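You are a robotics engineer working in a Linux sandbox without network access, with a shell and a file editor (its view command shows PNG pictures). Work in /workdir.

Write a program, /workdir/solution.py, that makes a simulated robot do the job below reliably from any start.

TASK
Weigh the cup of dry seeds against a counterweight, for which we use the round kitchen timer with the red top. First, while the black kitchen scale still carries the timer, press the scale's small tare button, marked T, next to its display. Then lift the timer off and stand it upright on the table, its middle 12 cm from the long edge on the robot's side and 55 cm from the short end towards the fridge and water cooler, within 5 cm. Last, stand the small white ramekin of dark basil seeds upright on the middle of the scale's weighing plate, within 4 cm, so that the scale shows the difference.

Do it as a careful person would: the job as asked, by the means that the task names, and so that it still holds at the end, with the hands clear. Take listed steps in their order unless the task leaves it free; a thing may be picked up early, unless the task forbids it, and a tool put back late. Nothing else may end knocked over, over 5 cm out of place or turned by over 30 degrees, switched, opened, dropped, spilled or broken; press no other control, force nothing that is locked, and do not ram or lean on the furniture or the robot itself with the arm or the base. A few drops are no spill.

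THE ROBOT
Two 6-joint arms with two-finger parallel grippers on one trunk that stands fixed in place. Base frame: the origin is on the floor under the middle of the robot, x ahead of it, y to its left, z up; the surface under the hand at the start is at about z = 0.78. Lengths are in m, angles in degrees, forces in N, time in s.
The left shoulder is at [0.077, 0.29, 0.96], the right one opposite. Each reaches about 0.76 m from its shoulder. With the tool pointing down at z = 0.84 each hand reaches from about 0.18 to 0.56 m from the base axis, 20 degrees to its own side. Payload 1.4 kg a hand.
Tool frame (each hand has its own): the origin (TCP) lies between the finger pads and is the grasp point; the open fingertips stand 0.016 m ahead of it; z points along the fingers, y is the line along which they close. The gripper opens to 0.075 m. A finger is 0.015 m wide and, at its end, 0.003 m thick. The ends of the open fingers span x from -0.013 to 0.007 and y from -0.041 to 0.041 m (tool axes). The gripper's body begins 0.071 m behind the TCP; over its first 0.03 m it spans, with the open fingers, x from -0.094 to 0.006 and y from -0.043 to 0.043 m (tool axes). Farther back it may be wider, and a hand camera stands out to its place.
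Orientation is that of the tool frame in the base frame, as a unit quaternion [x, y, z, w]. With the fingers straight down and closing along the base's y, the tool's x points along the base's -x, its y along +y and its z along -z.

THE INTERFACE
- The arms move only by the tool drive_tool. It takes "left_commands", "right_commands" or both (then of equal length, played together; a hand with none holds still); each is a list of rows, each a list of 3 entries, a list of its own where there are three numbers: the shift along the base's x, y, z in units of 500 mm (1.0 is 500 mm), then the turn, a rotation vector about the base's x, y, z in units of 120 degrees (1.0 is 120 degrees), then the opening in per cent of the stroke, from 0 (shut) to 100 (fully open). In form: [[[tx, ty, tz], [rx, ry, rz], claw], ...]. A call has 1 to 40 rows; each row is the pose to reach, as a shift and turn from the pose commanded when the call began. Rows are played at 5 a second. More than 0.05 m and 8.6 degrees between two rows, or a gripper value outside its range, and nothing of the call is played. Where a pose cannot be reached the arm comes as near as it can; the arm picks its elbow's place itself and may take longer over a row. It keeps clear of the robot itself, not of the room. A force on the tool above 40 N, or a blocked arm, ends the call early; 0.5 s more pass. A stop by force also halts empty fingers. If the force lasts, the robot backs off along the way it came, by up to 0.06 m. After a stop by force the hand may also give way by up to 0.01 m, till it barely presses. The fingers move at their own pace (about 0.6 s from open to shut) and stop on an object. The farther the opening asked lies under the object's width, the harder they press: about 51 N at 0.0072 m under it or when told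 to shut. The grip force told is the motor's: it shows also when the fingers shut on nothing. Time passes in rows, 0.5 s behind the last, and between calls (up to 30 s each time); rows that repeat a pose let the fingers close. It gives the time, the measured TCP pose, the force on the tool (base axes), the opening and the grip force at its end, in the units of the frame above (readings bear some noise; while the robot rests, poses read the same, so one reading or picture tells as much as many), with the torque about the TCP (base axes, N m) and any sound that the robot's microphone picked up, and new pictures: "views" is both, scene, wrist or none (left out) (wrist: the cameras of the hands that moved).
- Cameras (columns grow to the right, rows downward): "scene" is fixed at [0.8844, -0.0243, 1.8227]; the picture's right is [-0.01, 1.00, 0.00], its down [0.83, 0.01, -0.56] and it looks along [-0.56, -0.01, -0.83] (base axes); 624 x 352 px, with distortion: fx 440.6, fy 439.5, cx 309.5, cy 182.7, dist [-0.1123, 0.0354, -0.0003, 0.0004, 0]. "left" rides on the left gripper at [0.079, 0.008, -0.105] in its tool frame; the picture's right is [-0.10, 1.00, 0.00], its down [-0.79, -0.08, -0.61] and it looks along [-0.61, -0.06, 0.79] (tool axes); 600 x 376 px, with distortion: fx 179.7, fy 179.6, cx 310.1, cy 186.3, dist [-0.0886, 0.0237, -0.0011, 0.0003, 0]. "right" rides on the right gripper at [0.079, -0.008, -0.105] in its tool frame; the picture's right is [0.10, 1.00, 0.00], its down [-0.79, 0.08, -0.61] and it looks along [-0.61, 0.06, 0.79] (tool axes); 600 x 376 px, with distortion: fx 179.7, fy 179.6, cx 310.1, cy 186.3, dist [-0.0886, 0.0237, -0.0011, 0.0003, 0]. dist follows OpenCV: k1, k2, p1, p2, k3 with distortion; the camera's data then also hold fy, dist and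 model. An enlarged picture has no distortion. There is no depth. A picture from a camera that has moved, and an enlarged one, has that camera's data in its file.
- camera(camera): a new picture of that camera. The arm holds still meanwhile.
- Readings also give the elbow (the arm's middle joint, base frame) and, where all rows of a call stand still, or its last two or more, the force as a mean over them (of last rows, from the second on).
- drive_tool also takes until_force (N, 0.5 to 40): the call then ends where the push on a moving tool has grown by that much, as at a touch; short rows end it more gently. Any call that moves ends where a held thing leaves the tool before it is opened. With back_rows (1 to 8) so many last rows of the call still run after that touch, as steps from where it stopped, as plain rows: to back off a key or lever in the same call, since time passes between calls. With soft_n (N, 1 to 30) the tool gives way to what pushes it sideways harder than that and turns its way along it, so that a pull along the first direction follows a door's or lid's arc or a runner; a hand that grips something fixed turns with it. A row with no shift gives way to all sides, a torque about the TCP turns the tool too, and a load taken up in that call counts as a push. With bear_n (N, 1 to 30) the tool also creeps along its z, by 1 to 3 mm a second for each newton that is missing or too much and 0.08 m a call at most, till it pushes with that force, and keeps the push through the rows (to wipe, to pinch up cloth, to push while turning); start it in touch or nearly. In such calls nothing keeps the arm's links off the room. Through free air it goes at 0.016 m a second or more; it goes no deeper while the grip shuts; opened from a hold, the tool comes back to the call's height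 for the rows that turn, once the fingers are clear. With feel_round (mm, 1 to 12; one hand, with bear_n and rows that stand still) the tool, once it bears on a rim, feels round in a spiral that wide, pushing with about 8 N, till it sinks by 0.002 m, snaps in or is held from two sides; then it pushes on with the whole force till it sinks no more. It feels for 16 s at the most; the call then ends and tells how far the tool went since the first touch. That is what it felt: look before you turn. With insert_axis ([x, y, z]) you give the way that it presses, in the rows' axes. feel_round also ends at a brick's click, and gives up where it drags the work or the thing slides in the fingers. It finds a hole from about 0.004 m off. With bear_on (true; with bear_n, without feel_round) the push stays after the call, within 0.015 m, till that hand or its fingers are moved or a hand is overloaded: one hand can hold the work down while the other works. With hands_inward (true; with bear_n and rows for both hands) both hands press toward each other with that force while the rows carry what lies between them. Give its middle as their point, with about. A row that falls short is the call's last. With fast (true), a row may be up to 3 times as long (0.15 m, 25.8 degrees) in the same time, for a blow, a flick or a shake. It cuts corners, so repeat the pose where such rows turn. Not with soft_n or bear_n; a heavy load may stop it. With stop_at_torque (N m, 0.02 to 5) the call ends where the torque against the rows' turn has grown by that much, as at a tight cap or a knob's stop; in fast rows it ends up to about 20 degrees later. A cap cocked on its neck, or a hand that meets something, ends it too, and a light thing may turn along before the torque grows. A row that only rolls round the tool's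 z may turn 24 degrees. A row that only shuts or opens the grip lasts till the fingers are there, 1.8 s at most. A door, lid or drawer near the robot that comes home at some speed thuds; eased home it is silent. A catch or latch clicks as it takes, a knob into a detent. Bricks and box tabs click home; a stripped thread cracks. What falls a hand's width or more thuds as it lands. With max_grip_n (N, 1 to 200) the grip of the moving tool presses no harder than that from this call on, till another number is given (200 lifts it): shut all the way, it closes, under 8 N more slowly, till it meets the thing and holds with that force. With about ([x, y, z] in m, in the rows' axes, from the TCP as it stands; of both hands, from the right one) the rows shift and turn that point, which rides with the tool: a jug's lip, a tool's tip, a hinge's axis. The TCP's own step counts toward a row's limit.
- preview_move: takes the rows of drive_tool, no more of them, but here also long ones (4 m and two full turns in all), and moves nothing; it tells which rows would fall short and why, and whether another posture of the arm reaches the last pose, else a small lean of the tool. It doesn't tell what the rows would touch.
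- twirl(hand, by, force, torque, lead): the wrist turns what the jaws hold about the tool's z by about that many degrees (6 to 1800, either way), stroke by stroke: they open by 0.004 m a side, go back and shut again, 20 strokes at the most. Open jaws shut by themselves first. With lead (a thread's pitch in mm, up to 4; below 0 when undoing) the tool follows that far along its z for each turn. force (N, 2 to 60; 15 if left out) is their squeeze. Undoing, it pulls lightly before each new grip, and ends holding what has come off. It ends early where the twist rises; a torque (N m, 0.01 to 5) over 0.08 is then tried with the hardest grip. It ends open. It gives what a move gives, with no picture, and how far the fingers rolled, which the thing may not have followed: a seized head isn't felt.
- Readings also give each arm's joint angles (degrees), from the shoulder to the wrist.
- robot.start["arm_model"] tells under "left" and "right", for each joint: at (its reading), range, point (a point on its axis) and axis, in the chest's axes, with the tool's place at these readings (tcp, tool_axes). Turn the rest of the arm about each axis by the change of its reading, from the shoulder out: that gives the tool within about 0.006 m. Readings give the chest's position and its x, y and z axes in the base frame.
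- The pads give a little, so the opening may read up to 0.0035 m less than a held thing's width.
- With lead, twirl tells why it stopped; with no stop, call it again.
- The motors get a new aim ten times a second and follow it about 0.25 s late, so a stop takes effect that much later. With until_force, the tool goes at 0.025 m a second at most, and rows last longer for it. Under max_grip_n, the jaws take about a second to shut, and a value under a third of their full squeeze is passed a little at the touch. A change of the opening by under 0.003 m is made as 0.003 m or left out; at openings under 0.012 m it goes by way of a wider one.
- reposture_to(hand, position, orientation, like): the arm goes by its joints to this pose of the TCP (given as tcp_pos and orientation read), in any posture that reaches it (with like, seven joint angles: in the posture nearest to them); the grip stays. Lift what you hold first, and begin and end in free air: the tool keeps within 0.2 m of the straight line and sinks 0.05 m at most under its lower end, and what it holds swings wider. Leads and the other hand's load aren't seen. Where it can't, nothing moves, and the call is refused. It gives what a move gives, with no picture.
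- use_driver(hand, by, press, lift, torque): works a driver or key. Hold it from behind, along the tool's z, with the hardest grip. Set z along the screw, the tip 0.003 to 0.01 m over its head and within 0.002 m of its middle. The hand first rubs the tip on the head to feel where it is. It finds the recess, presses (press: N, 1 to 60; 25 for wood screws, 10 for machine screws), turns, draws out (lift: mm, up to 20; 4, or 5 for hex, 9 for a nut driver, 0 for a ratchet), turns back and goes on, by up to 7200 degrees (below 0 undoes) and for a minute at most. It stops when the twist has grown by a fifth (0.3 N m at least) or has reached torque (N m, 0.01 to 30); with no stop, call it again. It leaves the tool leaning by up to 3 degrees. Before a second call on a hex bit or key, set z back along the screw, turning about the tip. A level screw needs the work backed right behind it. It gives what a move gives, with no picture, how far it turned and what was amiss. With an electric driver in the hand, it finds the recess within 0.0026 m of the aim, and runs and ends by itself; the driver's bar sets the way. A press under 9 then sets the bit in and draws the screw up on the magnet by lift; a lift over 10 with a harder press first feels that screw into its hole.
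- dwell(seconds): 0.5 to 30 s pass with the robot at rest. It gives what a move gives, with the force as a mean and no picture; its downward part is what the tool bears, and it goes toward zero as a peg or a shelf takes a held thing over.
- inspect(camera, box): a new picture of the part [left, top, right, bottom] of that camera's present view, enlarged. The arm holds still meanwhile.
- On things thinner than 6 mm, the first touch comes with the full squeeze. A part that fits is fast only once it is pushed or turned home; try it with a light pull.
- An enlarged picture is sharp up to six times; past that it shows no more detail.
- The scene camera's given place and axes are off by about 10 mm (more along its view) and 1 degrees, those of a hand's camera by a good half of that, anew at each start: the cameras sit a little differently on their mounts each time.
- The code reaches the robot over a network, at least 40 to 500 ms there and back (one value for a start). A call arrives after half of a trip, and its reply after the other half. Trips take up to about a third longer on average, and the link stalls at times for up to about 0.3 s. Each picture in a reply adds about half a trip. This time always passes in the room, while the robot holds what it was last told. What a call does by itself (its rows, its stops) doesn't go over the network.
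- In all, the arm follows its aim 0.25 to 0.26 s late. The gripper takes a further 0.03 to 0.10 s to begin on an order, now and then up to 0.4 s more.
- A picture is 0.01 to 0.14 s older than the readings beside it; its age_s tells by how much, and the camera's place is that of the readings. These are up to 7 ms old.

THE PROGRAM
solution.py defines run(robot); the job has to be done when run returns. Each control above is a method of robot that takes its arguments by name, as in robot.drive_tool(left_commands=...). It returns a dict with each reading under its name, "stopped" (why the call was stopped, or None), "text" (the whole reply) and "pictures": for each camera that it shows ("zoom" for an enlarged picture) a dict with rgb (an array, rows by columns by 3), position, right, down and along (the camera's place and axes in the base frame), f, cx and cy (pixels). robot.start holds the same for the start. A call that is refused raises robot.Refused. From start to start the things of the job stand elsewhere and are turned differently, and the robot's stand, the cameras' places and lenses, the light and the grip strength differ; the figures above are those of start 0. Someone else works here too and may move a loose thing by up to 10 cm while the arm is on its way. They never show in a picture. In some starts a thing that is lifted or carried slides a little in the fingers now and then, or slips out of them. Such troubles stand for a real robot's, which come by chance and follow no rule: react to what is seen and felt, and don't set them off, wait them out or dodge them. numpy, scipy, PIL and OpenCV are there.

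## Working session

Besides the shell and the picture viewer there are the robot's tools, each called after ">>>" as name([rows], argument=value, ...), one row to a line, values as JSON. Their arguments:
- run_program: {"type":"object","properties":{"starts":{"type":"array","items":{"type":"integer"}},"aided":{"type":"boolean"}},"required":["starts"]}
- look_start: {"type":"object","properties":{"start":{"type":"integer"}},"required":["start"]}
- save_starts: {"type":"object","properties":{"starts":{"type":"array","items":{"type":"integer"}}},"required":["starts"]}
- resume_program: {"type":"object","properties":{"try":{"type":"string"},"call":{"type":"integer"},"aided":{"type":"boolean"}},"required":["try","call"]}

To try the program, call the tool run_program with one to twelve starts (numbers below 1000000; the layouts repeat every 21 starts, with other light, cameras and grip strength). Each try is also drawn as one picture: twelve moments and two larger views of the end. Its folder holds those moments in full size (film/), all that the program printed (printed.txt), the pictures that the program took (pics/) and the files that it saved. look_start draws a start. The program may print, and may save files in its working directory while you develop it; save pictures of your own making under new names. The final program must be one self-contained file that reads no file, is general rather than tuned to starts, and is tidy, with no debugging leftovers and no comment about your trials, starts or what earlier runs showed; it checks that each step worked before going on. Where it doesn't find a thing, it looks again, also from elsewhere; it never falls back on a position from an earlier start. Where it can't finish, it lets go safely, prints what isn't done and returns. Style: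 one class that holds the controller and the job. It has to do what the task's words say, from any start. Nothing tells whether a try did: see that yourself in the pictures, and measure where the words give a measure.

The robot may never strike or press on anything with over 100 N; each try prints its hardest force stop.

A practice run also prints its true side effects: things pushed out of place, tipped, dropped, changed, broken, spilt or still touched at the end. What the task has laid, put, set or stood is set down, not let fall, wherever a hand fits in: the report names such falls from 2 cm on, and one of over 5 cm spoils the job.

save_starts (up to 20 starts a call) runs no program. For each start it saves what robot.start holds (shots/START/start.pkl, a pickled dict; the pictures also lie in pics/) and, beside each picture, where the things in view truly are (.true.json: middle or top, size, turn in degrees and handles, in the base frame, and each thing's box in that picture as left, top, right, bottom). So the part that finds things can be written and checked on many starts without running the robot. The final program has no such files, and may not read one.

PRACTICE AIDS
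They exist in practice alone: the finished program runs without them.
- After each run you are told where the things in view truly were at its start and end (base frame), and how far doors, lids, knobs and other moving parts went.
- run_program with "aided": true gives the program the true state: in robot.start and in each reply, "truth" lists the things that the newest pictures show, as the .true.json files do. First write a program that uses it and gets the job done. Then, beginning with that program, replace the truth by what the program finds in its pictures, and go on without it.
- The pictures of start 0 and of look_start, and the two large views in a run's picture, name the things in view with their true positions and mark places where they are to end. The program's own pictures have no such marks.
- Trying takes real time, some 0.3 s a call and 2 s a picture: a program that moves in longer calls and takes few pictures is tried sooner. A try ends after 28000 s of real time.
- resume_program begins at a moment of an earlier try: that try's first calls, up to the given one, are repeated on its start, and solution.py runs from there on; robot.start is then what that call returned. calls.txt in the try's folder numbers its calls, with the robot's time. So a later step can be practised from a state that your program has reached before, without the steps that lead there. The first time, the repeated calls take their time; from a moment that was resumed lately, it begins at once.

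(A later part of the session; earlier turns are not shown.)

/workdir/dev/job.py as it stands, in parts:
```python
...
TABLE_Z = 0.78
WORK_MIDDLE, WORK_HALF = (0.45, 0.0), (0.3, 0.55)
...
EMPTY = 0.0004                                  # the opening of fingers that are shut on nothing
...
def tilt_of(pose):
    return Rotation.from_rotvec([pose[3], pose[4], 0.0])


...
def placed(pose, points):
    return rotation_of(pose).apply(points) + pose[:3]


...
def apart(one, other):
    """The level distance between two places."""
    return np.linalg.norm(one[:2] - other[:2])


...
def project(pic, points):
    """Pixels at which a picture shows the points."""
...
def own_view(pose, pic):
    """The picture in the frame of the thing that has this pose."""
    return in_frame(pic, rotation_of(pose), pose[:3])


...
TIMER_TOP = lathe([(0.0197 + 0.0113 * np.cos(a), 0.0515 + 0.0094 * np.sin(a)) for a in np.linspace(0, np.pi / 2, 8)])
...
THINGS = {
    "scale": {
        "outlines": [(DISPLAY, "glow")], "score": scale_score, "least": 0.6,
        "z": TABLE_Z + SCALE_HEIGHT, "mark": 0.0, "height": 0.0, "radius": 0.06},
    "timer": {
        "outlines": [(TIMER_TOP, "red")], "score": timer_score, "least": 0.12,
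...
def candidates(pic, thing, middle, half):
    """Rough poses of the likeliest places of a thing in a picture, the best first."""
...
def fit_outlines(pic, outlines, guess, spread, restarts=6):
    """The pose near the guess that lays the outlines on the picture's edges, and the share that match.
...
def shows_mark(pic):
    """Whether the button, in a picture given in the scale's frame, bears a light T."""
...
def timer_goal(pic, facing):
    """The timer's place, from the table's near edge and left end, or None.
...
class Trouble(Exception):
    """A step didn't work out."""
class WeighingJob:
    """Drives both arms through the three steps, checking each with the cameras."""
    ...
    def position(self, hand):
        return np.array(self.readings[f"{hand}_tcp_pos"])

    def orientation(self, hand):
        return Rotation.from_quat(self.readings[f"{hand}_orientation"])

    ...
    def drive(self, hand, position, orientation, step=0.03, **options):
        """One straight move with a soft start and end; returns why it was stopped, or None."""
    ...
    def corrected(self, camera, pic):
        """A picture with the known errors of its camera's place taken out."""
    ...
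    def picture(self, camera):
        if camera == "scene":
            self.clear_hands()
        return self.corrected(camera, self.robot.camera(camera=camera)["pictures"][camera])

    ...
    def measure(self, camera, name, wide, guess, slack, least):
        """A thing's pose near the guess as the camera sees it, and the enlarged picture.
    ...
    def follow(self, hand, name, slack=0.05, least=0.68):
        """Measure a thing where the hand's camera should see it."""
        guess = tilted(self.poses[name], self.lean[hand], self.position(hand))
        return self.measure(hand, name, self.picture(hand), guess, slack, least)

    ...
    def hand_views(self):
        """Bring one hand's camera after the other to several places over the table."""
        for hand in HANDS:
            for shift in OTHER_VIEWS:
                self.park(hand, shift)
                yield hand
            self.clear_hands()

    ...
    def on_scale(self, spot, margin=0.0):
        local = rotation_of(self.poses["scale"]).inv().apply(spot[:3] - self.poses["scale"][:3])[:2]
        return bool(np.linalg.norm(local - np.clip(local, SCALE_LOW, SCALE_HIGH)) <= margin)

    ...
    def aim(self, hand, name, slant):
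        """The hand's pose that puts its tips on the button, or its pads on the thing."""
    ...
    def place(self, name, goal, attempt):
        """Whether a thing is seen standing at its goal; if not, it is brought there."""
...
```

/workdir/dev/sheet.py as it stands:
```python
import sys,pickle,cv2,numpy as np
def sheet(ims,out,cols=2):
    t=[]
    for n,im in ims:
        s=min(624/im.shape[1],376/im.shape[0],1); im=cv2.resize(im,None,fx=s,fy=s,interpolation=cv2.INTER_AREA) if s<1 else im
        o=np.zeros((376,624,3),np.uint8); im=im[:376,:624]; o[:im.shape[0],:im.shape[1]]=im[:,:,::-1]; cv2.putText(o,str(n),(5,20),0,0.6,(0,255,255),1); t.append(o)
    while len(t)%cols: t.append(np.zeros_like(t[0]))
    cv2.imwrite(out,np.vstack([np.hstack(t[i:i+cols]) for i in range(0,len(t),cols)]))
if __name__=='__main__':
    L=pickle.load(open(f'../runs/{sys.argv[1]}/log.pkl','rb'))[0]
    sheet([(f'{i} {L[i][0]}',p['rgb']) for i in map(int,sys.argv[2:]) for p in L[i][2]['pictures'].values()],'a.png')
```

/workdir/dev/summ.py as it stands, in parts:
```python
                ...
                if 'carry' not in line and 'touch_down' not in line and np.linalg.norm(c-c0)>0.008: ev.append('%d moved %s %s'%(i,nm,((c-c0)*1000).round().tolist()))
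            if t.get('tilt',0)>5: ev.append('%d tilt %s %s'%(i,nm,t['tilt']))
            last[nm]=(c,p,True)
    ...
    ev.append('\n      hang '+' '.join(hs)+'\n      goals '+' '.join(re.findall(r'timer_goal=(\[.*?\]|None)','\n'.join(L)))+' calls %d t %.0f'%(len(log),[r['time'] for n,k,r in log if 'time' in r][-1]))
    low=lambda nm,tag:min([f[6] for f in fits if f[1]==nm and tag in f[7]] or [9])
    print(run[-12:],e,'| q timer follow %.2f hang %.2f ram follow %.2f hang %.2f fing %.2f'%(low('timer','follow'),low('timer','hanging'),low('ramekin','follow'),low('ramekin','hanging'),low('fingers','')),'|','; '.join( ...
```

View /workdir/dev/a.png

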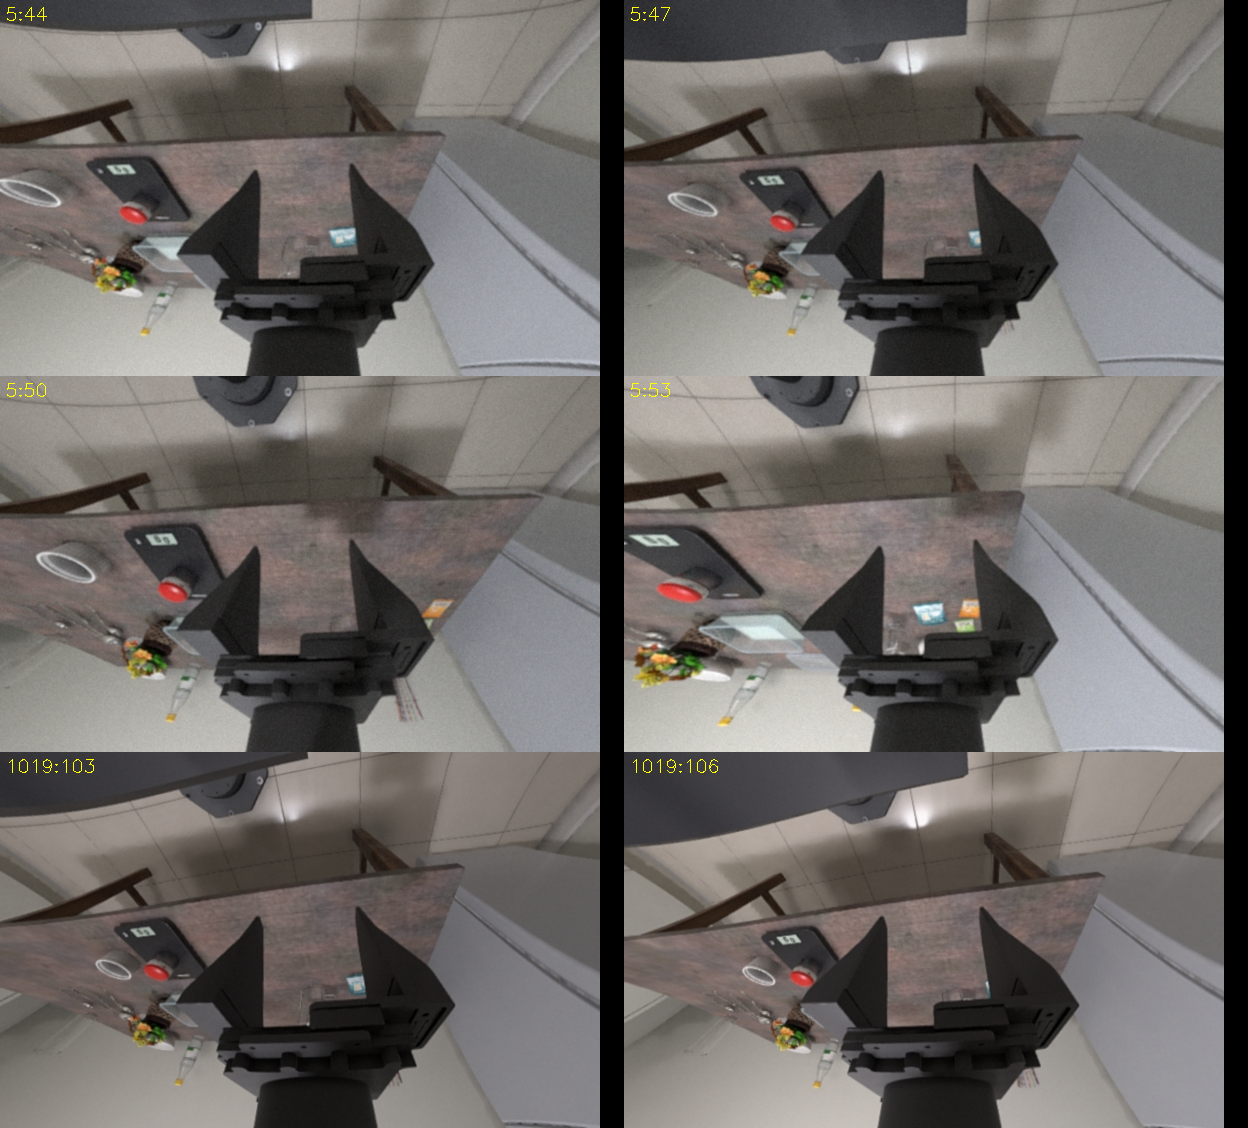

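```bash
cd /workdir/dev && sed -n 80,125p ../runs/009_start1019/trace.txt | cut -c1-230; grep -n -B3 -A22 "^117 " ../runs/009_start9/trace.txt | cut -c1-230
```

```text
111 t162.3 move<park<clear_hands l d[-33.8 141.8 30.2] p[0.2847 0.4188 1.0187] F[-2.7 -2.9 -2.6] w0.0749 g0 ti[0.496 -0.025 0.815] t0 me[0.501 -0.204 0.803] t0  
112 t166.8 move<clear_hands<find l d[-214.7 131.2 -8.7] p[0.0699 0.5499 1.0105] F[-0.2 -2.6 -2.2] w0.0749 g0 ti[0.496 -0.025 0.815] t0 me[0.501 -0.204 0.803] t0  
114 scene find timer [0.4987 -0.0253 0.7987] [-1.5 -1.0 0.0] q1.00 guess [0.502 -0.034 0.789]
115 t172.0 move<park<home_in<pick l d[210.1 -129.9 9.5] p[0.2772 0.4213 1.0195] F[-6.1 -1.0 -4.3] w0.0749 g0 ti[0.496 -0.025 0.815] t0 me[0.501 -0.204 0.803] t0  
116 t176.2 move<home_in<pick l d[217.9 -443.9 -104.5] p[0.4986 -0.0212 0.9204] F[5.1 -3.5 2.6] w0.0749 g0 ti[0.496 -0.025 0.815] t0 me[0.501 -0.204 0.803] t0  
118 left search_near<home_in<pick timer [0.4957 -0.03 0.7992] [-1.3 -0.6 0.0] q1.00 guess [0.499 -0.035 0.789]
119 t178.2 move<home_in<pick l d[-7.8 -3.3 -30.6] p[0.4901 -0.0227 0.8779] F[8.7 -6.6 0.1] w0.0749 g0 ti[0.496 -0.025 0.815] t0 me[0.501 -0.204 0.803] t0  
120 t179.3 move<home_in<pick l d[0.7 -1.8 11.9] p[0.4902 -0.0239 0.8856] F[-4.1 4.2 -3.5] w0.0749 g0 ti[0.496 -0.025 0.815] t0 me[0.501 -0.204 0.803] t0  
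121 t180.6 move<home_in<pick l d[0.6 -0.6 4.2] p[0.4906 -0.025 0.8915] F[0.7 0.3 -1.7] w0.0749 g0 ti[0.496 -0.025 0.815] t0 me[0.501 -0.204 0.803] t0  
123 left follow<home_in<pick timer [0.4954 -0.0301 0.8] [-1.4 -0.5 0.0] q1.00 guess [0.495 -0.029 0.799]
124 t183.1 pick l d[0.5 -0.2 -64.9] p[0.4907 -0.0245 0.8823] F[-1.0 0.4 -1.6] w0.0749 g0 ti[0.496 -0.025 0.815] t0 me[0.501 -0.204 0.803] t0 TOUCH 
126 left follow<pick timer [0.496 -0.0292 0.7998] [-1.3 -0.4 -0.0] q0.99 guess [0.495 -0.03 0.8]
127 t185.2 pick l d[1.1 -0.0 -55.9] p[0.491 -0.0252 0.8789] F[-4.1 3.6 -1.2] w0.0749 g0 ti[0.496 -0.025 0.815] t0 me[0.501 -0.204 0.803] t0 TOUCH 
129 left follow<pick timer [0.4957 -0.0298 0.7997] [-1.2 -0.4 -0.0] q0.99 guess [0.496 -0.029 0.8]
130 t187.3 pick l d[0.5 -0.1 -52.6] p[0.4922 -0.0264 0.8773] F[0.6 0.2 -0.2] w0.0749 g0 ti[0.496 -0.025 0.815] t0 me[0.501 -0.204 0.803] t0 TOUCH 
132 left follow<pick timer [0.4955 -0.0298 0.7996] [-1.2 -0.3 -0.0] q0.99 guess [0.496 -0.03 0.8]
133 t191.3 pick l d[-0.8 1.1 -51.0] p[0.4895 -0.0261 0.8356] F[0.0 0.3 -0.5] w0.0749 g0 ti[0.496 -0.025 0.815] t0 me[0.501 -0.204 0.803] t0 TOUCH 
135 left follow<pick timer [0.4956 -0.0297 0.8] [-1.6 -0.7 -0.0] q0.89 guess [0.495 -0.029 0.8]
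136 t194.5 move<rise<park<clear_hands l d[0.0 0.0 79.4] p[0.4893 -0.0251 0.9089] F[-5.3 4.5 -3.7] w0.0749 g0 ti[0.496 -0.025 0.815] t0 me[0.501 -0.204 0.803] t0  
137 t198.7 move<park<clear_hands l d[-209.3 445.1 111.1] p[0.2812 0.4159 1.0305] F[-2.6 -1.9 -2.1] w0.0749 g0 ti[0.496 -0.025 0.815] t0 me[0.501 -0.204 0.803] t0  
138 t203.1 move<clear_hands<find l d[-211.2 134.1 -20.5] p[0.0703 0.5481 1.0102] F[1.5 -2.9 -2.2] w0.0749 g0 ti[0.496 -0.025 0.815] t0 me[0.501 -0.204 0.803] t0  
140 scene find timer [0.4987 -0.0254 0.7986] [-1.5 -1.0 0.0] q1.00 guess [0.502 -0.034 0.789]
141 t208.2 move<park<home_in<pick l d[209.7 -128.1 9.8] p[0.2778 0.4237 1.0195] F[-0.2 -0.3 0.2] w0.0749 g0 ti[0.496 -0.025 0.815] t0 me[0.501 -0.204 0.803] t0  
142 t212.4 move<home_in<pick l d[217.4 -446.5 -104.5] p[0.4962 -0.0194 0.9184] F[-6.0 4.7 -2.1] w0.0749 g0 ti[0.496 -0.025 0.815] t0 me[0.501 -0.204 0.803] t0  
144 left search_near<home_in<pick timer [0.4956 -0.0303 0.7992] [-1.5 -0.5 0.0] q1.00 guess [0.501 -0.035 0.789]
145 t214.4 move<home_in<pick l d[-5.1 -5.3 -28.9] p[0.4932 -0.026 0.8939] F[1.2 -0.7 2.7] w0.0749 g0 ti[0.496 -0.025 0.815] t0 me[0.501 -0.204 0.803] t0  
146 t215.6 move<home_in<pick l d[-2.1 1.3 -4.4] p[0.4912 -0.0255 0.888] F[-2.0 2.0 -0.4] w0.0749 g0 ti[0.496 -0.025 0.815] t0 me[0.501 -0.204 0.803] t0  
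148 left follow<home_in<pick timer [0.4949 -0.0302 0.7993] [-1.3 -0.3 0.0] q1.00 guess [0.495 -0.03 0.799]
149 t219.9 pick l d[-0.1 -0.1 -62.3] p[0.4917 -0.0271 0.8286] F[-1.7 1.2 1.8] w0.0749 g0 ti[0.496 -0.025 0.815] t0 me[0.501 -0.204 0.803] t0  
151 left follow<pick timer [0.4951 -0.0307 0.7996] [-2.0 -0.8 0.0] q0.78 guess [0.495 -0.029 0.799]
152 t222.7 grip<pick l d[0.0 0.0 0.0] p[0.4916 -0.0272 0.8285] F[-1.1 0.4 3.2] w0.0612 g57 ti[0.495 -0.026 0.815] t0 me[0.501 -0.204 0.803] t0  
153 left hanging<carry timer [0.0035 -0.0031 -0.0296] [0.3 -0.2 -0.0] q0.64 guess [0.003 -0.002 -0.029]
154 t224.3 move<carry l d[0.3 -0.4 16.1] p[0.4857 -0.0226 0.8322] F[-6.2 4.6 -2.6] w0.0612 g57 ti[0.489 -0.021 0.818] t3 me[0.501 -0.204 0.803] t0  
155 t225.6 move<carry l d[6.2 -5.0 12.4] p[0.4913 -0.0271 0.8422] F[3.7 -2.4 -1.1] w0.0612 g57 ti[0.494 -0.026 0.828] t2 me[0.501 -0.204 0.803] t0  
156 left hanging<carry timer [0.003 -0.003 -0.0299] [0.3 -0.3 0.0] q0.74 guess [0.004 -0.003 -0.03]
157 t230.0 move<carry l d[-27.9 178.2 2.4] p[0.4608 0.1469 0.8385] F[3.2 -1.8 -2.4] w0.0612 g57 ti[0.462 0.146 0.827] t1 me[0.501 -0.204 0.803] t0  
158 t231.2 move<carry l d[2.6 4.2 6.1] p[0.4636 0.1518 0.8448] F[5.5 -3.2 -3.0] w0.0612 g56 ti[0.465 0.151 0.833] t0 me[0.501 -0.204 0.803] t0  
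159 t234.7 touch_down<set_down l d[0.0 0.0 -50.0] p[0.4658 0.1519 0.8083] F[-0.2 -0.2 3.1] w0.0612 g57 ti[0.468 0.151 0.798] t1 me[0.501 -0.204 0.803] t0  
160 t236.5 touch_down<set_down l d[0.0 0.0 -40.3] p[0.4726 0.1491 0.8088] F[-0.2 0.1 0.4] w0.0612 g56 ti[0.475 0.148 0.799] t3 me[0.501 -0.204 0.803] t0 TOUCH 
161 t238.1 grip<set_down l d[0.0 0.0 0.0] p[0.4726 0.1492 0.8089] F[0.9 -1.3 -0.4] w0.0749 g0 ti[0.475 0.148 0.797] t0 me[0.501 -0.204 0.803] t0  
162 t240.5 move<rise<park<clear_hands l d[0.0 0.0 106.1] p[0.4688 0.1514 0.9061] F[-1.1 0.1 -2.4] w0.0749 g0 ti[0.475 0.148 0.797] t0 me[0.501 -0.204 0.803] t0  
163 t243.6 move<park<clear_hands l d[-188.8 268.6 113.9] p[0.2824 0.4163 1.0275] F[-2.1 -1.5 -1.7] w0.0749 g0 ti[0.475 0.148 0.797] t0 me[0.501 -0.204 0.803] t0  
164 t248.0 move<clear_hands<find l d[-212.4 133.7 -17.5] p[0.0701 0.5499 1.0102] F[0.8 -3.5 -1.6] w0.0749 g0 ti[0.475 0.148 0.797] t0 me[0.501 -0.204 0.803] t0  
166 scene find timer [0.4773 0.1475 0.7784] [-1.3 -0.9 0.0] q1.00 guess [0.476 0.156 0.789]
168 scene find scale [0.4017 -0.0318 0.7964] [-0.4 -0.5 0.2] q1.00 guess [0.404 -0.03 0.798] shows_mark=True
170 scene find ramekin [0.504 -0.2006 0.7848] [-0.2 -0.8 -0.0] q0.90 guess [0.504 -0.196 0.789]
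84-113 t146.3 pick r d[-2.2 -1.5 -39.9] p[0.3798 -0.2373 0.8188] F[-1.3 -0.2 2.9] w0.0300 g0 ti[0.367 0.169 0.797] t0 me[0.372 -0.2 0.803] t0  
85-115 right follow<pick ramekin [0.3727 -0.1996 0.7823] [-2.5 -2.5 -0.0] q0.67 guess [0.373 -0.199 0.783]
86-116 t148.8 grip<pick r d[0.0 0.0 0.0] p[0.3795 -0.2358 0.8176] F[-1.1 -1.0 0.5] w0.0066 g60 ti[0.367 0.169 0.797] t0 me[0.377 -0.198 0.803] t0  
87:117 right hanging<carry ramekin [-0.0038 0.0402 -0.0334] [-0.4 0.2 -0.0] q0.72 guess [-0.008 0.038 -0.033]
88-118 t150.3 move<carry r d[-0.1 -0.0 16.0] p[0.37 -0.2396 0.8241] F[1.2 -0.4 -3.8] w0.0077 g0 ti[0.367 0.169 0.797] t0 me[0.366 -0.201 0.803] t0  
89-119 t151.4 move<carry r d[9.4 3.8 9.5] p[0.3773 -0.2377 0.8319] F[-0.4 -0.2 -3.6] w0.0074 g0 ti[0.367 0.169 0.797] t0 me[0.374 -0.199 0.803] t0  
90-120 right hanging<carry ramekin [-0.0046 0.0407 -0.0332] [-0.5 -0.2 -0.0] q0.20 guess [-0.004 0.04 -0.033]
91-121 t153.7 touch_down<set_down r d[0.0 0.0 -50.0] p[0.3807 -0.2362 0.8334] F[0.9 0.0 2.2] w0.0059 g60 ti[0.367 0.169 0.797] t0 me[0.378 -0.197 0.804] t1 TOUCH 
92-122 t155.3 touch_down<set_down r d[0.0 0.0 -50.0] p[0.3806 -0.2363 0.8331] F[-0.9 -0.4 0.5] w0.0059 g60 ti[0.367 0.169 0.797] t0 me[0.378 -0.197 0.804] t1 TOUCH 
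93-123 t156.8 grip<set_down r d[0.0 0.0 0.0] p[0.3806 -0.236 0.8331] F[-1.3 -1.2 -0.4] w0.0300 g0 ti[0.367 0.169 0.797] t0 me[0.378 -0.197 0.803] t0  
94-124 t158.7 move<rise<park<clear_hands r d[0.0 0.0 81.9] p[0.3792 -0.2371 0.9083] F[1.1 -0.1 -1.9] w0.0300 g0 ti[0.367 0.169 0.797] t0 me[0.378 -0.197 0.803] t0  
95-125 t161.0 move<park<clear_hands r d[-99.2 -182.9 111.7] p[0.2822 -0.4174 1.0261] F[-3.4 2.7 -3.1] w0.0300 g0 ti[0.367 0.169 0.797] t0 me[0.378 -0.197 0.803] t0  
96-126 t165.3 move<clear_hands<find r d[-212.2 -132.6 -16.1] p[0.0707 -0.5493 1.0096] F[-0.5 5.8 -2.7] w0.0300 g0 ti[0.367 0.169 0.797] t0 me[0.378 -0.197 0.803] t0  
97-128 scene find timer [0.365 0.1824 0.7819] [1.0 -0.2 0.0] q1.00 guess [0.368 0.172 0.789]
98-130 scene find scale [0.2951 -0.0171 0.7992] [0.2 -0.9 -0.6] q1.00 guess [0.292 -0.018 0.798] shows_mark=True
99-132 scene find ramekin [0.3767 -0.189 0.7891] [-0.4 -1.0 -0.0] q0.94 guess [0.376 -0.19 0.789]
100-133 t173.0 move<park<home_in<pick r d[209.3 129.3 10.4] p[0.2778 -0.4222 1.0201] F[-2.0 -0.4 -1.3] w0.0300 g0 ti[0.367 0.169 0.797] t0 me[0.378 -0.197 0.803] t0  
101-134 t175.4 move<home_in<pick r d[108.7 192.4 -105.1] p[0.3885 -0.2298 0.92] F[-0.5 -1.7 2.2] w0.0300 g0 ti[0.367 0.169 0.797] t0 me[0.378 -0.197 0.803] t0  
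102-136 right search_near<home_in<pick ramekin [0.3848 -0.2005 0.784] [-2.7 -2.8 -0.0] q0.97 guess [0.373 -0.205 0.789]
103-137 t177.4 move<home_in<pick r d[-1.1 -5.4 -60.6] p[0.389 -0.2329 0.8593] F[0.7 0.5 2.6] w0.0300 g0 ti[0.367 0.169 0.797] t0 me[0.378 -0.197 0.803] t0  
104-139 right follow<home_in<pick ramekin [0.3817 -0.1999 0.7835] [-2.6 -2.6 -0.0] q0.92 guess [0.382 -0.198 0.784]
105-140 t179.1 move<home_in<pick r d[-1.9 -4.6 -0.3] p[0.3872 -0.2391 0.8568] F[0.6 0.9 2.2] w0.0300 g0 ti[0.367 0.169 0.797] t0 me[0.378 -0.197 0.803] t0  
106-142 right follow<home_in<pick ramekin [0.3811 -0.1996 0.7835] [-2.6 -2.6 -0.0] q0.92 guess [0.382 -0.2 0.783]
107-143 t182.0 pick r d[-0.5 1.8 -35.6] p[0.3867 -0.2382 0.8227] F[0.0 -0.3 1.6] w0.0300 g0 ti[0.367 0.169 0.797] t0 me[0.378 -0.197 0.803] t0  
108-145 right follow<pick ramekin [0.3789 -0.1977 0.7829] [-2.6 -2.4 -0.0] q0.69 guess [0.38 -0.198 0.783]
109-146 t184.7 grip<pick r d[0.0 0.0 0.0] p[0.3858 -0.2358 0.8227] F[0.2 0.3 2.4] w0.0064 g60 ti[0.367 0.169 0.797] t0 me[0.383 -0.196 0.803] t0  
```

```bash
cd /workdir/dev && cat > t_close.py <<'E'
import sys,glob,pickle,numpy as np,cv2,job
from job import *
from sheet import sheet
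np.set_printoptions(precision=1,suppress=True,linewidth=200)
ims=[]
for run in sorted(glob.glob('../runs/00[79]_*')):
    log,fits=pickle.load(open(run+'/log.pkl','rb'))
    for i,nm,pic,gs,S,v,q,line in fits:
        if 'follow<pick' in line and nm=='timer':
            o=''
            for sl in (.01,.025,.05):
                w,q2=fit_outlines(pic,THINGS[nm]['outlines'],gs,np.array([.03,.03,.02,sl,sl,1e-4])); o+=' | %s %s q%.2f'%((w-gs)[:3]*1000,np.degrees((w-gs)[3:5]),q2)
            if q<.85: print(run[-10:],i,o)
            if q<.79:
                im=pic['rgb'].copy(); h=cv2.convexHull(project(pic,placed(v,TIMER_TOP)).astype(np.int32)); cv2.polylines(im,[h],True,(0,255,0),1); ims.append((run[-8:]+str(i),im))
sheet(ims[:4],'a.png')
print([x for x in log if x[0]=='drive_tool' and x[2]['stopped']][0][2]['stopped'])
E
python3 t_close.py
```

```text
007_start3 65  | [ 0.4 -2.3  0.8] [-0.6 -0.3] q0.81 | [ 1.3 -3.2  0.7] [-0.8 -0.6] q0.83 | [ 1.2 -3.1  0.8] [-0.8 -0.6] q0.82
007_start3 91  | [-0.   0.3  0.8] [ 0.  -0.9] q0.81 | [ 0.8 -0.2  0.7] [-0.1 -1. ] q0.82 | [ 1.3 -0.6  0.6] [-0.2 -1.1] q0.83
007_start3 115  | [-0.2  0.6  0.6] [ 0.1 -0.8] q0.79 | [0.3 0.5 0.6] [ 0.1 -1. ] q0.81 | [0.5 0.3 0.5] [ 0. -1.] q0.81
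007_start3 139  | [-0.1  0.7  0.2] [-0.  -0.7] q0.81 | [0.6 0.3 0.1] [-0.1 -0.9] q0.82 | [0.7 0.2 0.1] [-0.2 -1. ] q0.83
007_start3 164  | [-0.4  0.7  0.6] [ 0.1 -0.8] q0.82 | [0.3 0.2 0.5] [-0.1 -0.9] q0.83 | [0.4 0.1 0.5] [-0.1 -1. ] q0.83
007_start3 217  | [-4.9  4.6  1. ] [ 0.5 -0.7] q0.81 | [-4.9  5.1  1.1] [ 0.7 -0.8] q0.82 | [-0.5  0.8  0.8] [-0.2 -1.3] q0.82
_start1019 54  | [ 0.2 -1.2  0.7] [ 0.2 -0.9] q0.79 | [ 2.   8.7 -5.6] [-0.4  4.2] q0.85 | [ 0.7  6.8 -5.3] [-1.   4.5] q0.89
_start1019 57  | [ 0.1 -2.2  0.2] [-0.1 -0.3] q0.53 | [ 0.3 -2.1  0.2] [-0.1 -0.3] q0.53 | [ 8.5 17.6 -8.4] [-2.2  6.4] q0.82
_start1019 151  | [ 0.5 -1.8  0.4] [-0.7 -0.5] q0.78 | [ 3.9 -4.3 -0.2] [-1.3 -1.4] q0.83 | [ 4.  -4.4 -0.2] [-1.4 -1.4] q0.83
09_start16 68  | [ 0.4 -0.6  0.1] [-0.2 -0.3] q0.81 | [ 0.7 -0.8  0.1] [-0.3 -0.4] q0.82 | [ 0.6 -0.8  0.1] [-0.3 -0.3] q0.82
009_start3 67  | [ 1.3 -1.5  0.3] [-0.8 -0.4] q0.78 | [ 2.2 -2.3  0.3] [-1.  -0.7] q0.85 | [ 2.3 -2.4  0.3] [-1.  -0.8] q0.83
009_start9 83  | [ 0.5 -1.8 -0. ] [-0.4 -0.2] q0.76 | [ 0.8 -2.3 -0. ] [-0.6 -0.3] q0.78 | [ 1.  -2.5 -0.1] [-0.8 -0.3] q0.75
stopped in row 8 (right hand): the force on the tool changed by as much as was asked; the commanded pose now lies on the row's line, as far along as the tool got
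```

View /workdir/dev/a.png

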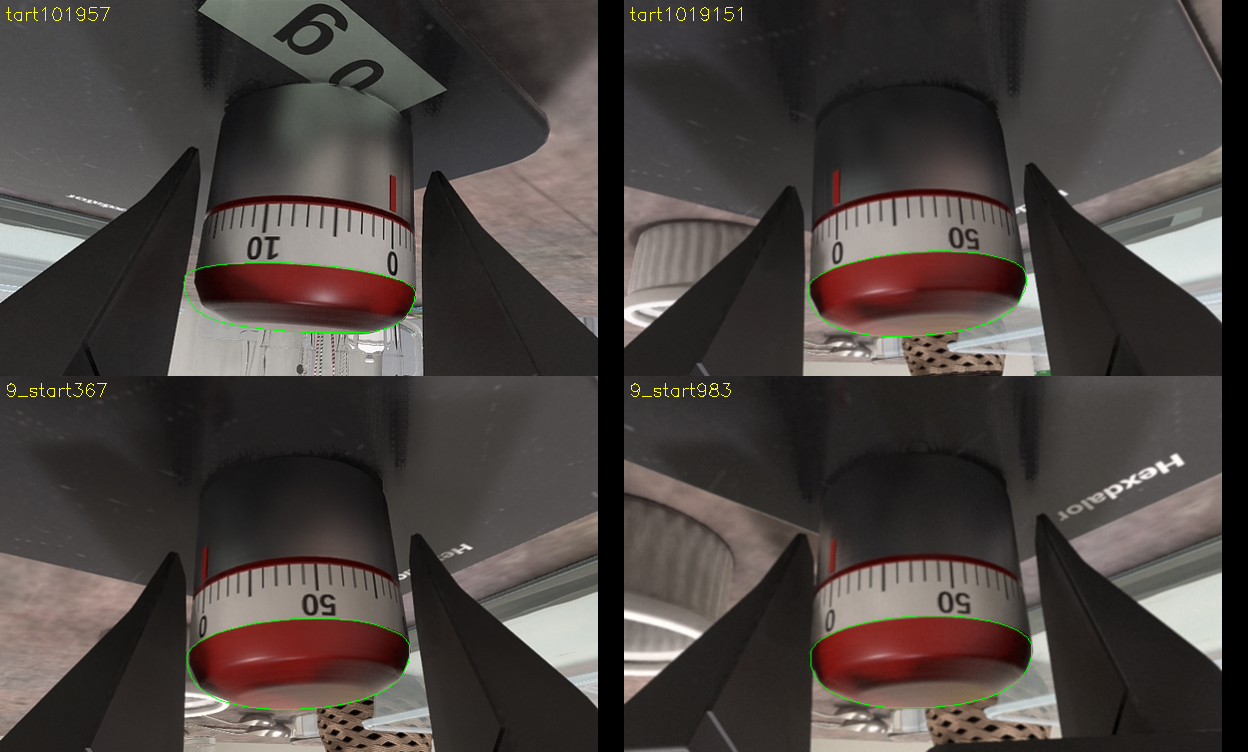

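```bash
cd /workdir/dev && cat > ed.py <<'E'
class Ed:
    def __init__(s,f='job.py'): s.f=f; s.s=open(f).read()
    def rep(s,a,b):
        assert s.s.count(a)==1,(s.s.count(a),a); s.s=s.s.replace(a,b)
    def between(s,a,b,new):
        assert s.s.count(a)==1,(s.s.count(a),a); i=s.s.index(a); j=s.s.index(b,i); s.s=s.s[:i]+new+s.s[j:]
    def save(s): open(s.f,'w').write(s.s)
E
python3 - <<'E'
from ed import Ed
e=Ed()
e.rep('[-0.03, -0.04, 0], [0.04, -0.14','[0.04, -0.03, -0.01], [0.04, -0.14')
e.rep('''PAD = np.array([-0.005, 0.0, 0.0])
''','''PAD = np.array([-0.005, 0.0, 0.0])
GRIPPER = np.array([[x, side * y, z] for x, y, z in ((0.0, 0.048, 0.02), (0.007, 0.06, -0.07), (-0.07, 0.08, -0.06))
                    for side in (-1, 1)])
''')
e.between('''        pose, share = fit_outlines(close, thing["outlines"], guess, spread)''','    def search_near','''        pose, share = fit_outlines(close, thing["outlines"], guess, spread)
        if share < least or tilt_of(pose).magnitude() > 0.7:
            return None
        for way_round in (pose, pose + [0, 0, 0, 0, 0, np.pi]):
            if name != "scale" or shows_mark(own_view(way_round, close)):
                return way_round, close
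        return None

    def search(self, camera, name, wide, area=(WORK_MIDDLE, WORK_HALF)):
        """Measure the first of a picture's likely places that shows the thing."""
        for guess in candidates(wide, THINGS[name], *area):
            seen = self.measure(camera, name, wide, guess, 0.03 if camera == "scene" else 0.05, 0.77)
            if seen:
                return seen
        return None

''')
e.rep('''    def enlarge(self''','''    def without_gripper(self, hand, pic):
        """A hand's picture with its own fingers blanked out."""
        pixels = project(pic, self.position(hand) + self.orientation(hand).apply(GRIPPER))
        hull = cv2.convexHull(pixels.astype(np.int32))
        return {**pic, "rgb": cv2.fillConvexPoly(pic["rgb"].astype(np.float32), hull, (np.nan,) * 3)}

    def enlarge(self''')
e.between('    def measure_goal','    def place(self','''    def goal_from(self, hand):
        """The timer's place in the base frame as a hand now sees it, or None. The display levels the view."""
        wide = self.picture(hand)
        seen = self.search(hand, "scale", wide, (self.poses["scale"][:2], (0.15, 0.15)))
        goal = timer_goal(own_view(seen[0], self.without_gripper(hand, wide)), -seen[0][5]) if seen else None
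        return None if goal is None else placed(self.poses["scale"], goal)

    def measure_goal(self):
        """The timer's place on the table, if possible from two views that agree."""
        goals = []
        for hand in self.hand_views():
            goal = self.goal_from(hand)
            if goal is not None and not self.on_scale(goal):
                for earlier in goals:
                    if apart(earlier, goal) < 0.02:
                        return (earlier + goal) / 2
                goals.append(goal)
        if not goals:
            raise Trouble("the table's edges don't show a free place for the timer")
        return np.median(goals, axis=0)

''')
e.rep('''        return low < self.readings[f"{hand}_width"] < high
''','''        return low < self.readings[f"{hand}_width"] < high and self.readings[f"{hand}_grasp_force"] > 10
''')
e.rep('''        for _ in range(4):
            self.drive(hand, *self.aim(hand, name, slant), 0.008, until_force=10)
            seen = self.follow(hand, name, 0.01, 0.45)''','''        for force in (12, 15, 18, 21, 24):      # the joints' friction alone can end a gentle move
            self.drive(hand, *self.aim(hand, name, slant), 0.008, until_force=force)
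            seen = self.follow(hand, name, 0.01, 0.4)''')
e.between('''        for count in range(8):
            if self.readings''','    def set_down','''        stalls = 0
        for _ in range(12):
            if self.readings[f"{hand}_width"] <= EMPTY:
                return True
            before = self.position(hand)
            lower = np.r_[before[:2], max(before[2] - 0.05, TABLE_Z - 0.012)]
            self.drive(hand, lower, self.orientation(hand), 0.004, until_force=8 + 4 * stalls)
            stalls = stalls + 1 if before[2] - self.position(hand)[2] < 0.002 else 0
            if stalls == 2:
                break
        return self.position(hand)[2] > TABLE_Z + 0.003

''')
e.save()
E
cat > t_mask.py <<'E'
import sys,glob,pickle,numpy as np,cv2,job
from job import *
from sheet import sheet
ims=[]
class R: pass
for run in sorted(glob.glob('../runs/00[79]_*'))+sorted(glob.glob('../runs/01*')):
    log,fits=pickle.load(open(run+'/log.pkl','rb')); r=R(); r.start=log[0][2]; J=WeighingJob(r); o=[]
    for i,nm,pic,gs,S,v,q,line in fits:
        h=line.split()[1]
        if nm=='fingers': J.mounts[h]=v
        if 'measure_goal' in line and q>.8:
            J.readings=[x[2] for x in log[:i] if x[0]=='drive_tool'][-1]
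            v,q=fit_outlines(pic,THINGS[nm]['outlines'],gs,S)
            if np.cos(v[5])<0: v=v+[0,0,0,0,0,np.pi]
            wide=J.corrected(h,[x[2] for x in log[:i] if x[0]=='camera'][-1]['pictures'][h]); m=J.without_gripper(h,wide)
            g=timer_goal(own_view(v,m),-v[5]); o.append(h[0]+str(None if g is None else ((g[:2]-[.076,.19])*1000).round().tolist()))
            if 'start5' in run and len(ims)<2: ims.append((i,np.nan_to_num(m['rgb'],nan=128).astype(np.uint8)))
    print(run[-10:],' '.join(o))
sheet(ims,'a.png')
E
python3 t_mask.py
```

```text
007_start3 l[-6.0, -6.0]
007_start4 l[-7.0, -6.0]
007_start5 
007_start6 l[-5.0, -4.0]
007_start7 l[-6.0, -4.0]
007_start8 l[-6.0, -4.0]
_start1019 l[-7.0, -4.0] l[-8.0, -4.0] l[-6.0, -4.0]
09_start16 l[-6.0, -4.0] l[-7.0, -4.0]
09_start18 l[-6.0, -8.0] l[-7.0, -6.0]
009_start3 l[-4.0, -6.0] l[-7.0, -8.0]
009_start5 l[-7.0, -4.0] l[-7.0, -0.0] l[-6.0, -4.0] lNone rNone rNone rNone rNone
009_start9 l[-5.0, -10.0] l[-5.0, -4.0]
```

View /workdir/dev/a.png

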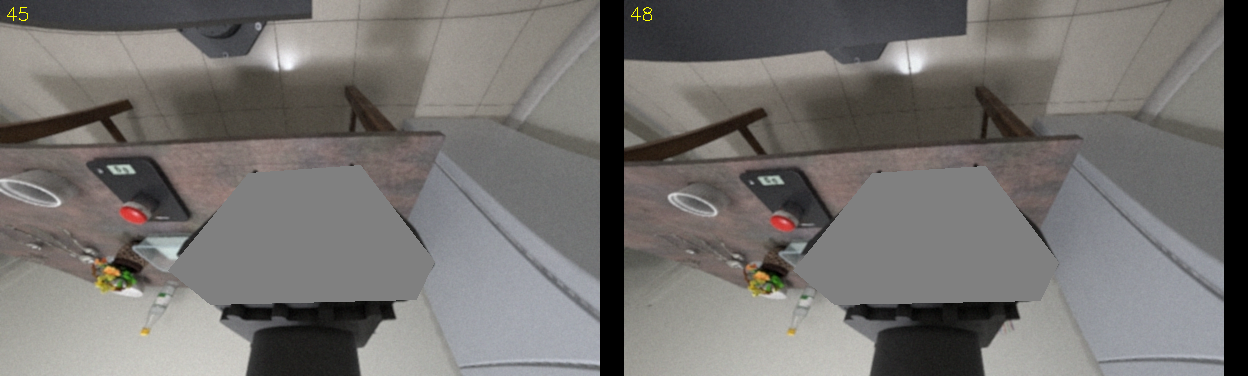

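```bash
cd /workdir/dev && sed -i 's/((0.0, 0.048, 0.02), (0.007, 0.06, -0.07)/((0.009, 0.048, 0.02), (0.007, 0.06, -0.07)/' job.py && python3 - <<'E'
s=open('summ.py').read()
s=s.replace("if t.get('tilt',0)>5:","if t.get('tilt',0)>5 and not (ev and ev[-1].endswith('tilt %s %s'%(nm,t['tilt']))):")
s=s.replace("    low=lambda","    low=lambda",1).replace("'\\n      goals '+' '.join(re.findall(r'timer_goal=(\\[.*?\\]|None)','\\n'.join(L)))","' goals %d'%len(re.findall(r'timer_goal=','\\n'.join(L)))")
open('summ.py','w').write(s)
E
cd .. && cat dev/job.py dev/footer.py > solution.py && python3 dev/summ.py runs/009_start9
```

```text
s/009_start9 timer [-8.0, 9.0] ram [9.0, 7.0] | q timer follow 0.00 hang 0.65 ram follow 0.67 hang 0.20 fing 0.64 | 61 moved timer [31.0, -49.0, 0.0]; 118 slide mekin -7; 119 slide mekin -8; 
      hang | tim 2 q0.65 2.3 q0.72 | ram 5 q0.72 0.9 q0.20 | ram 5 q0.72 1.0 q0.74 1.1 q0.74 1.1 q0.72 goals 2 calls 171 t 213
```

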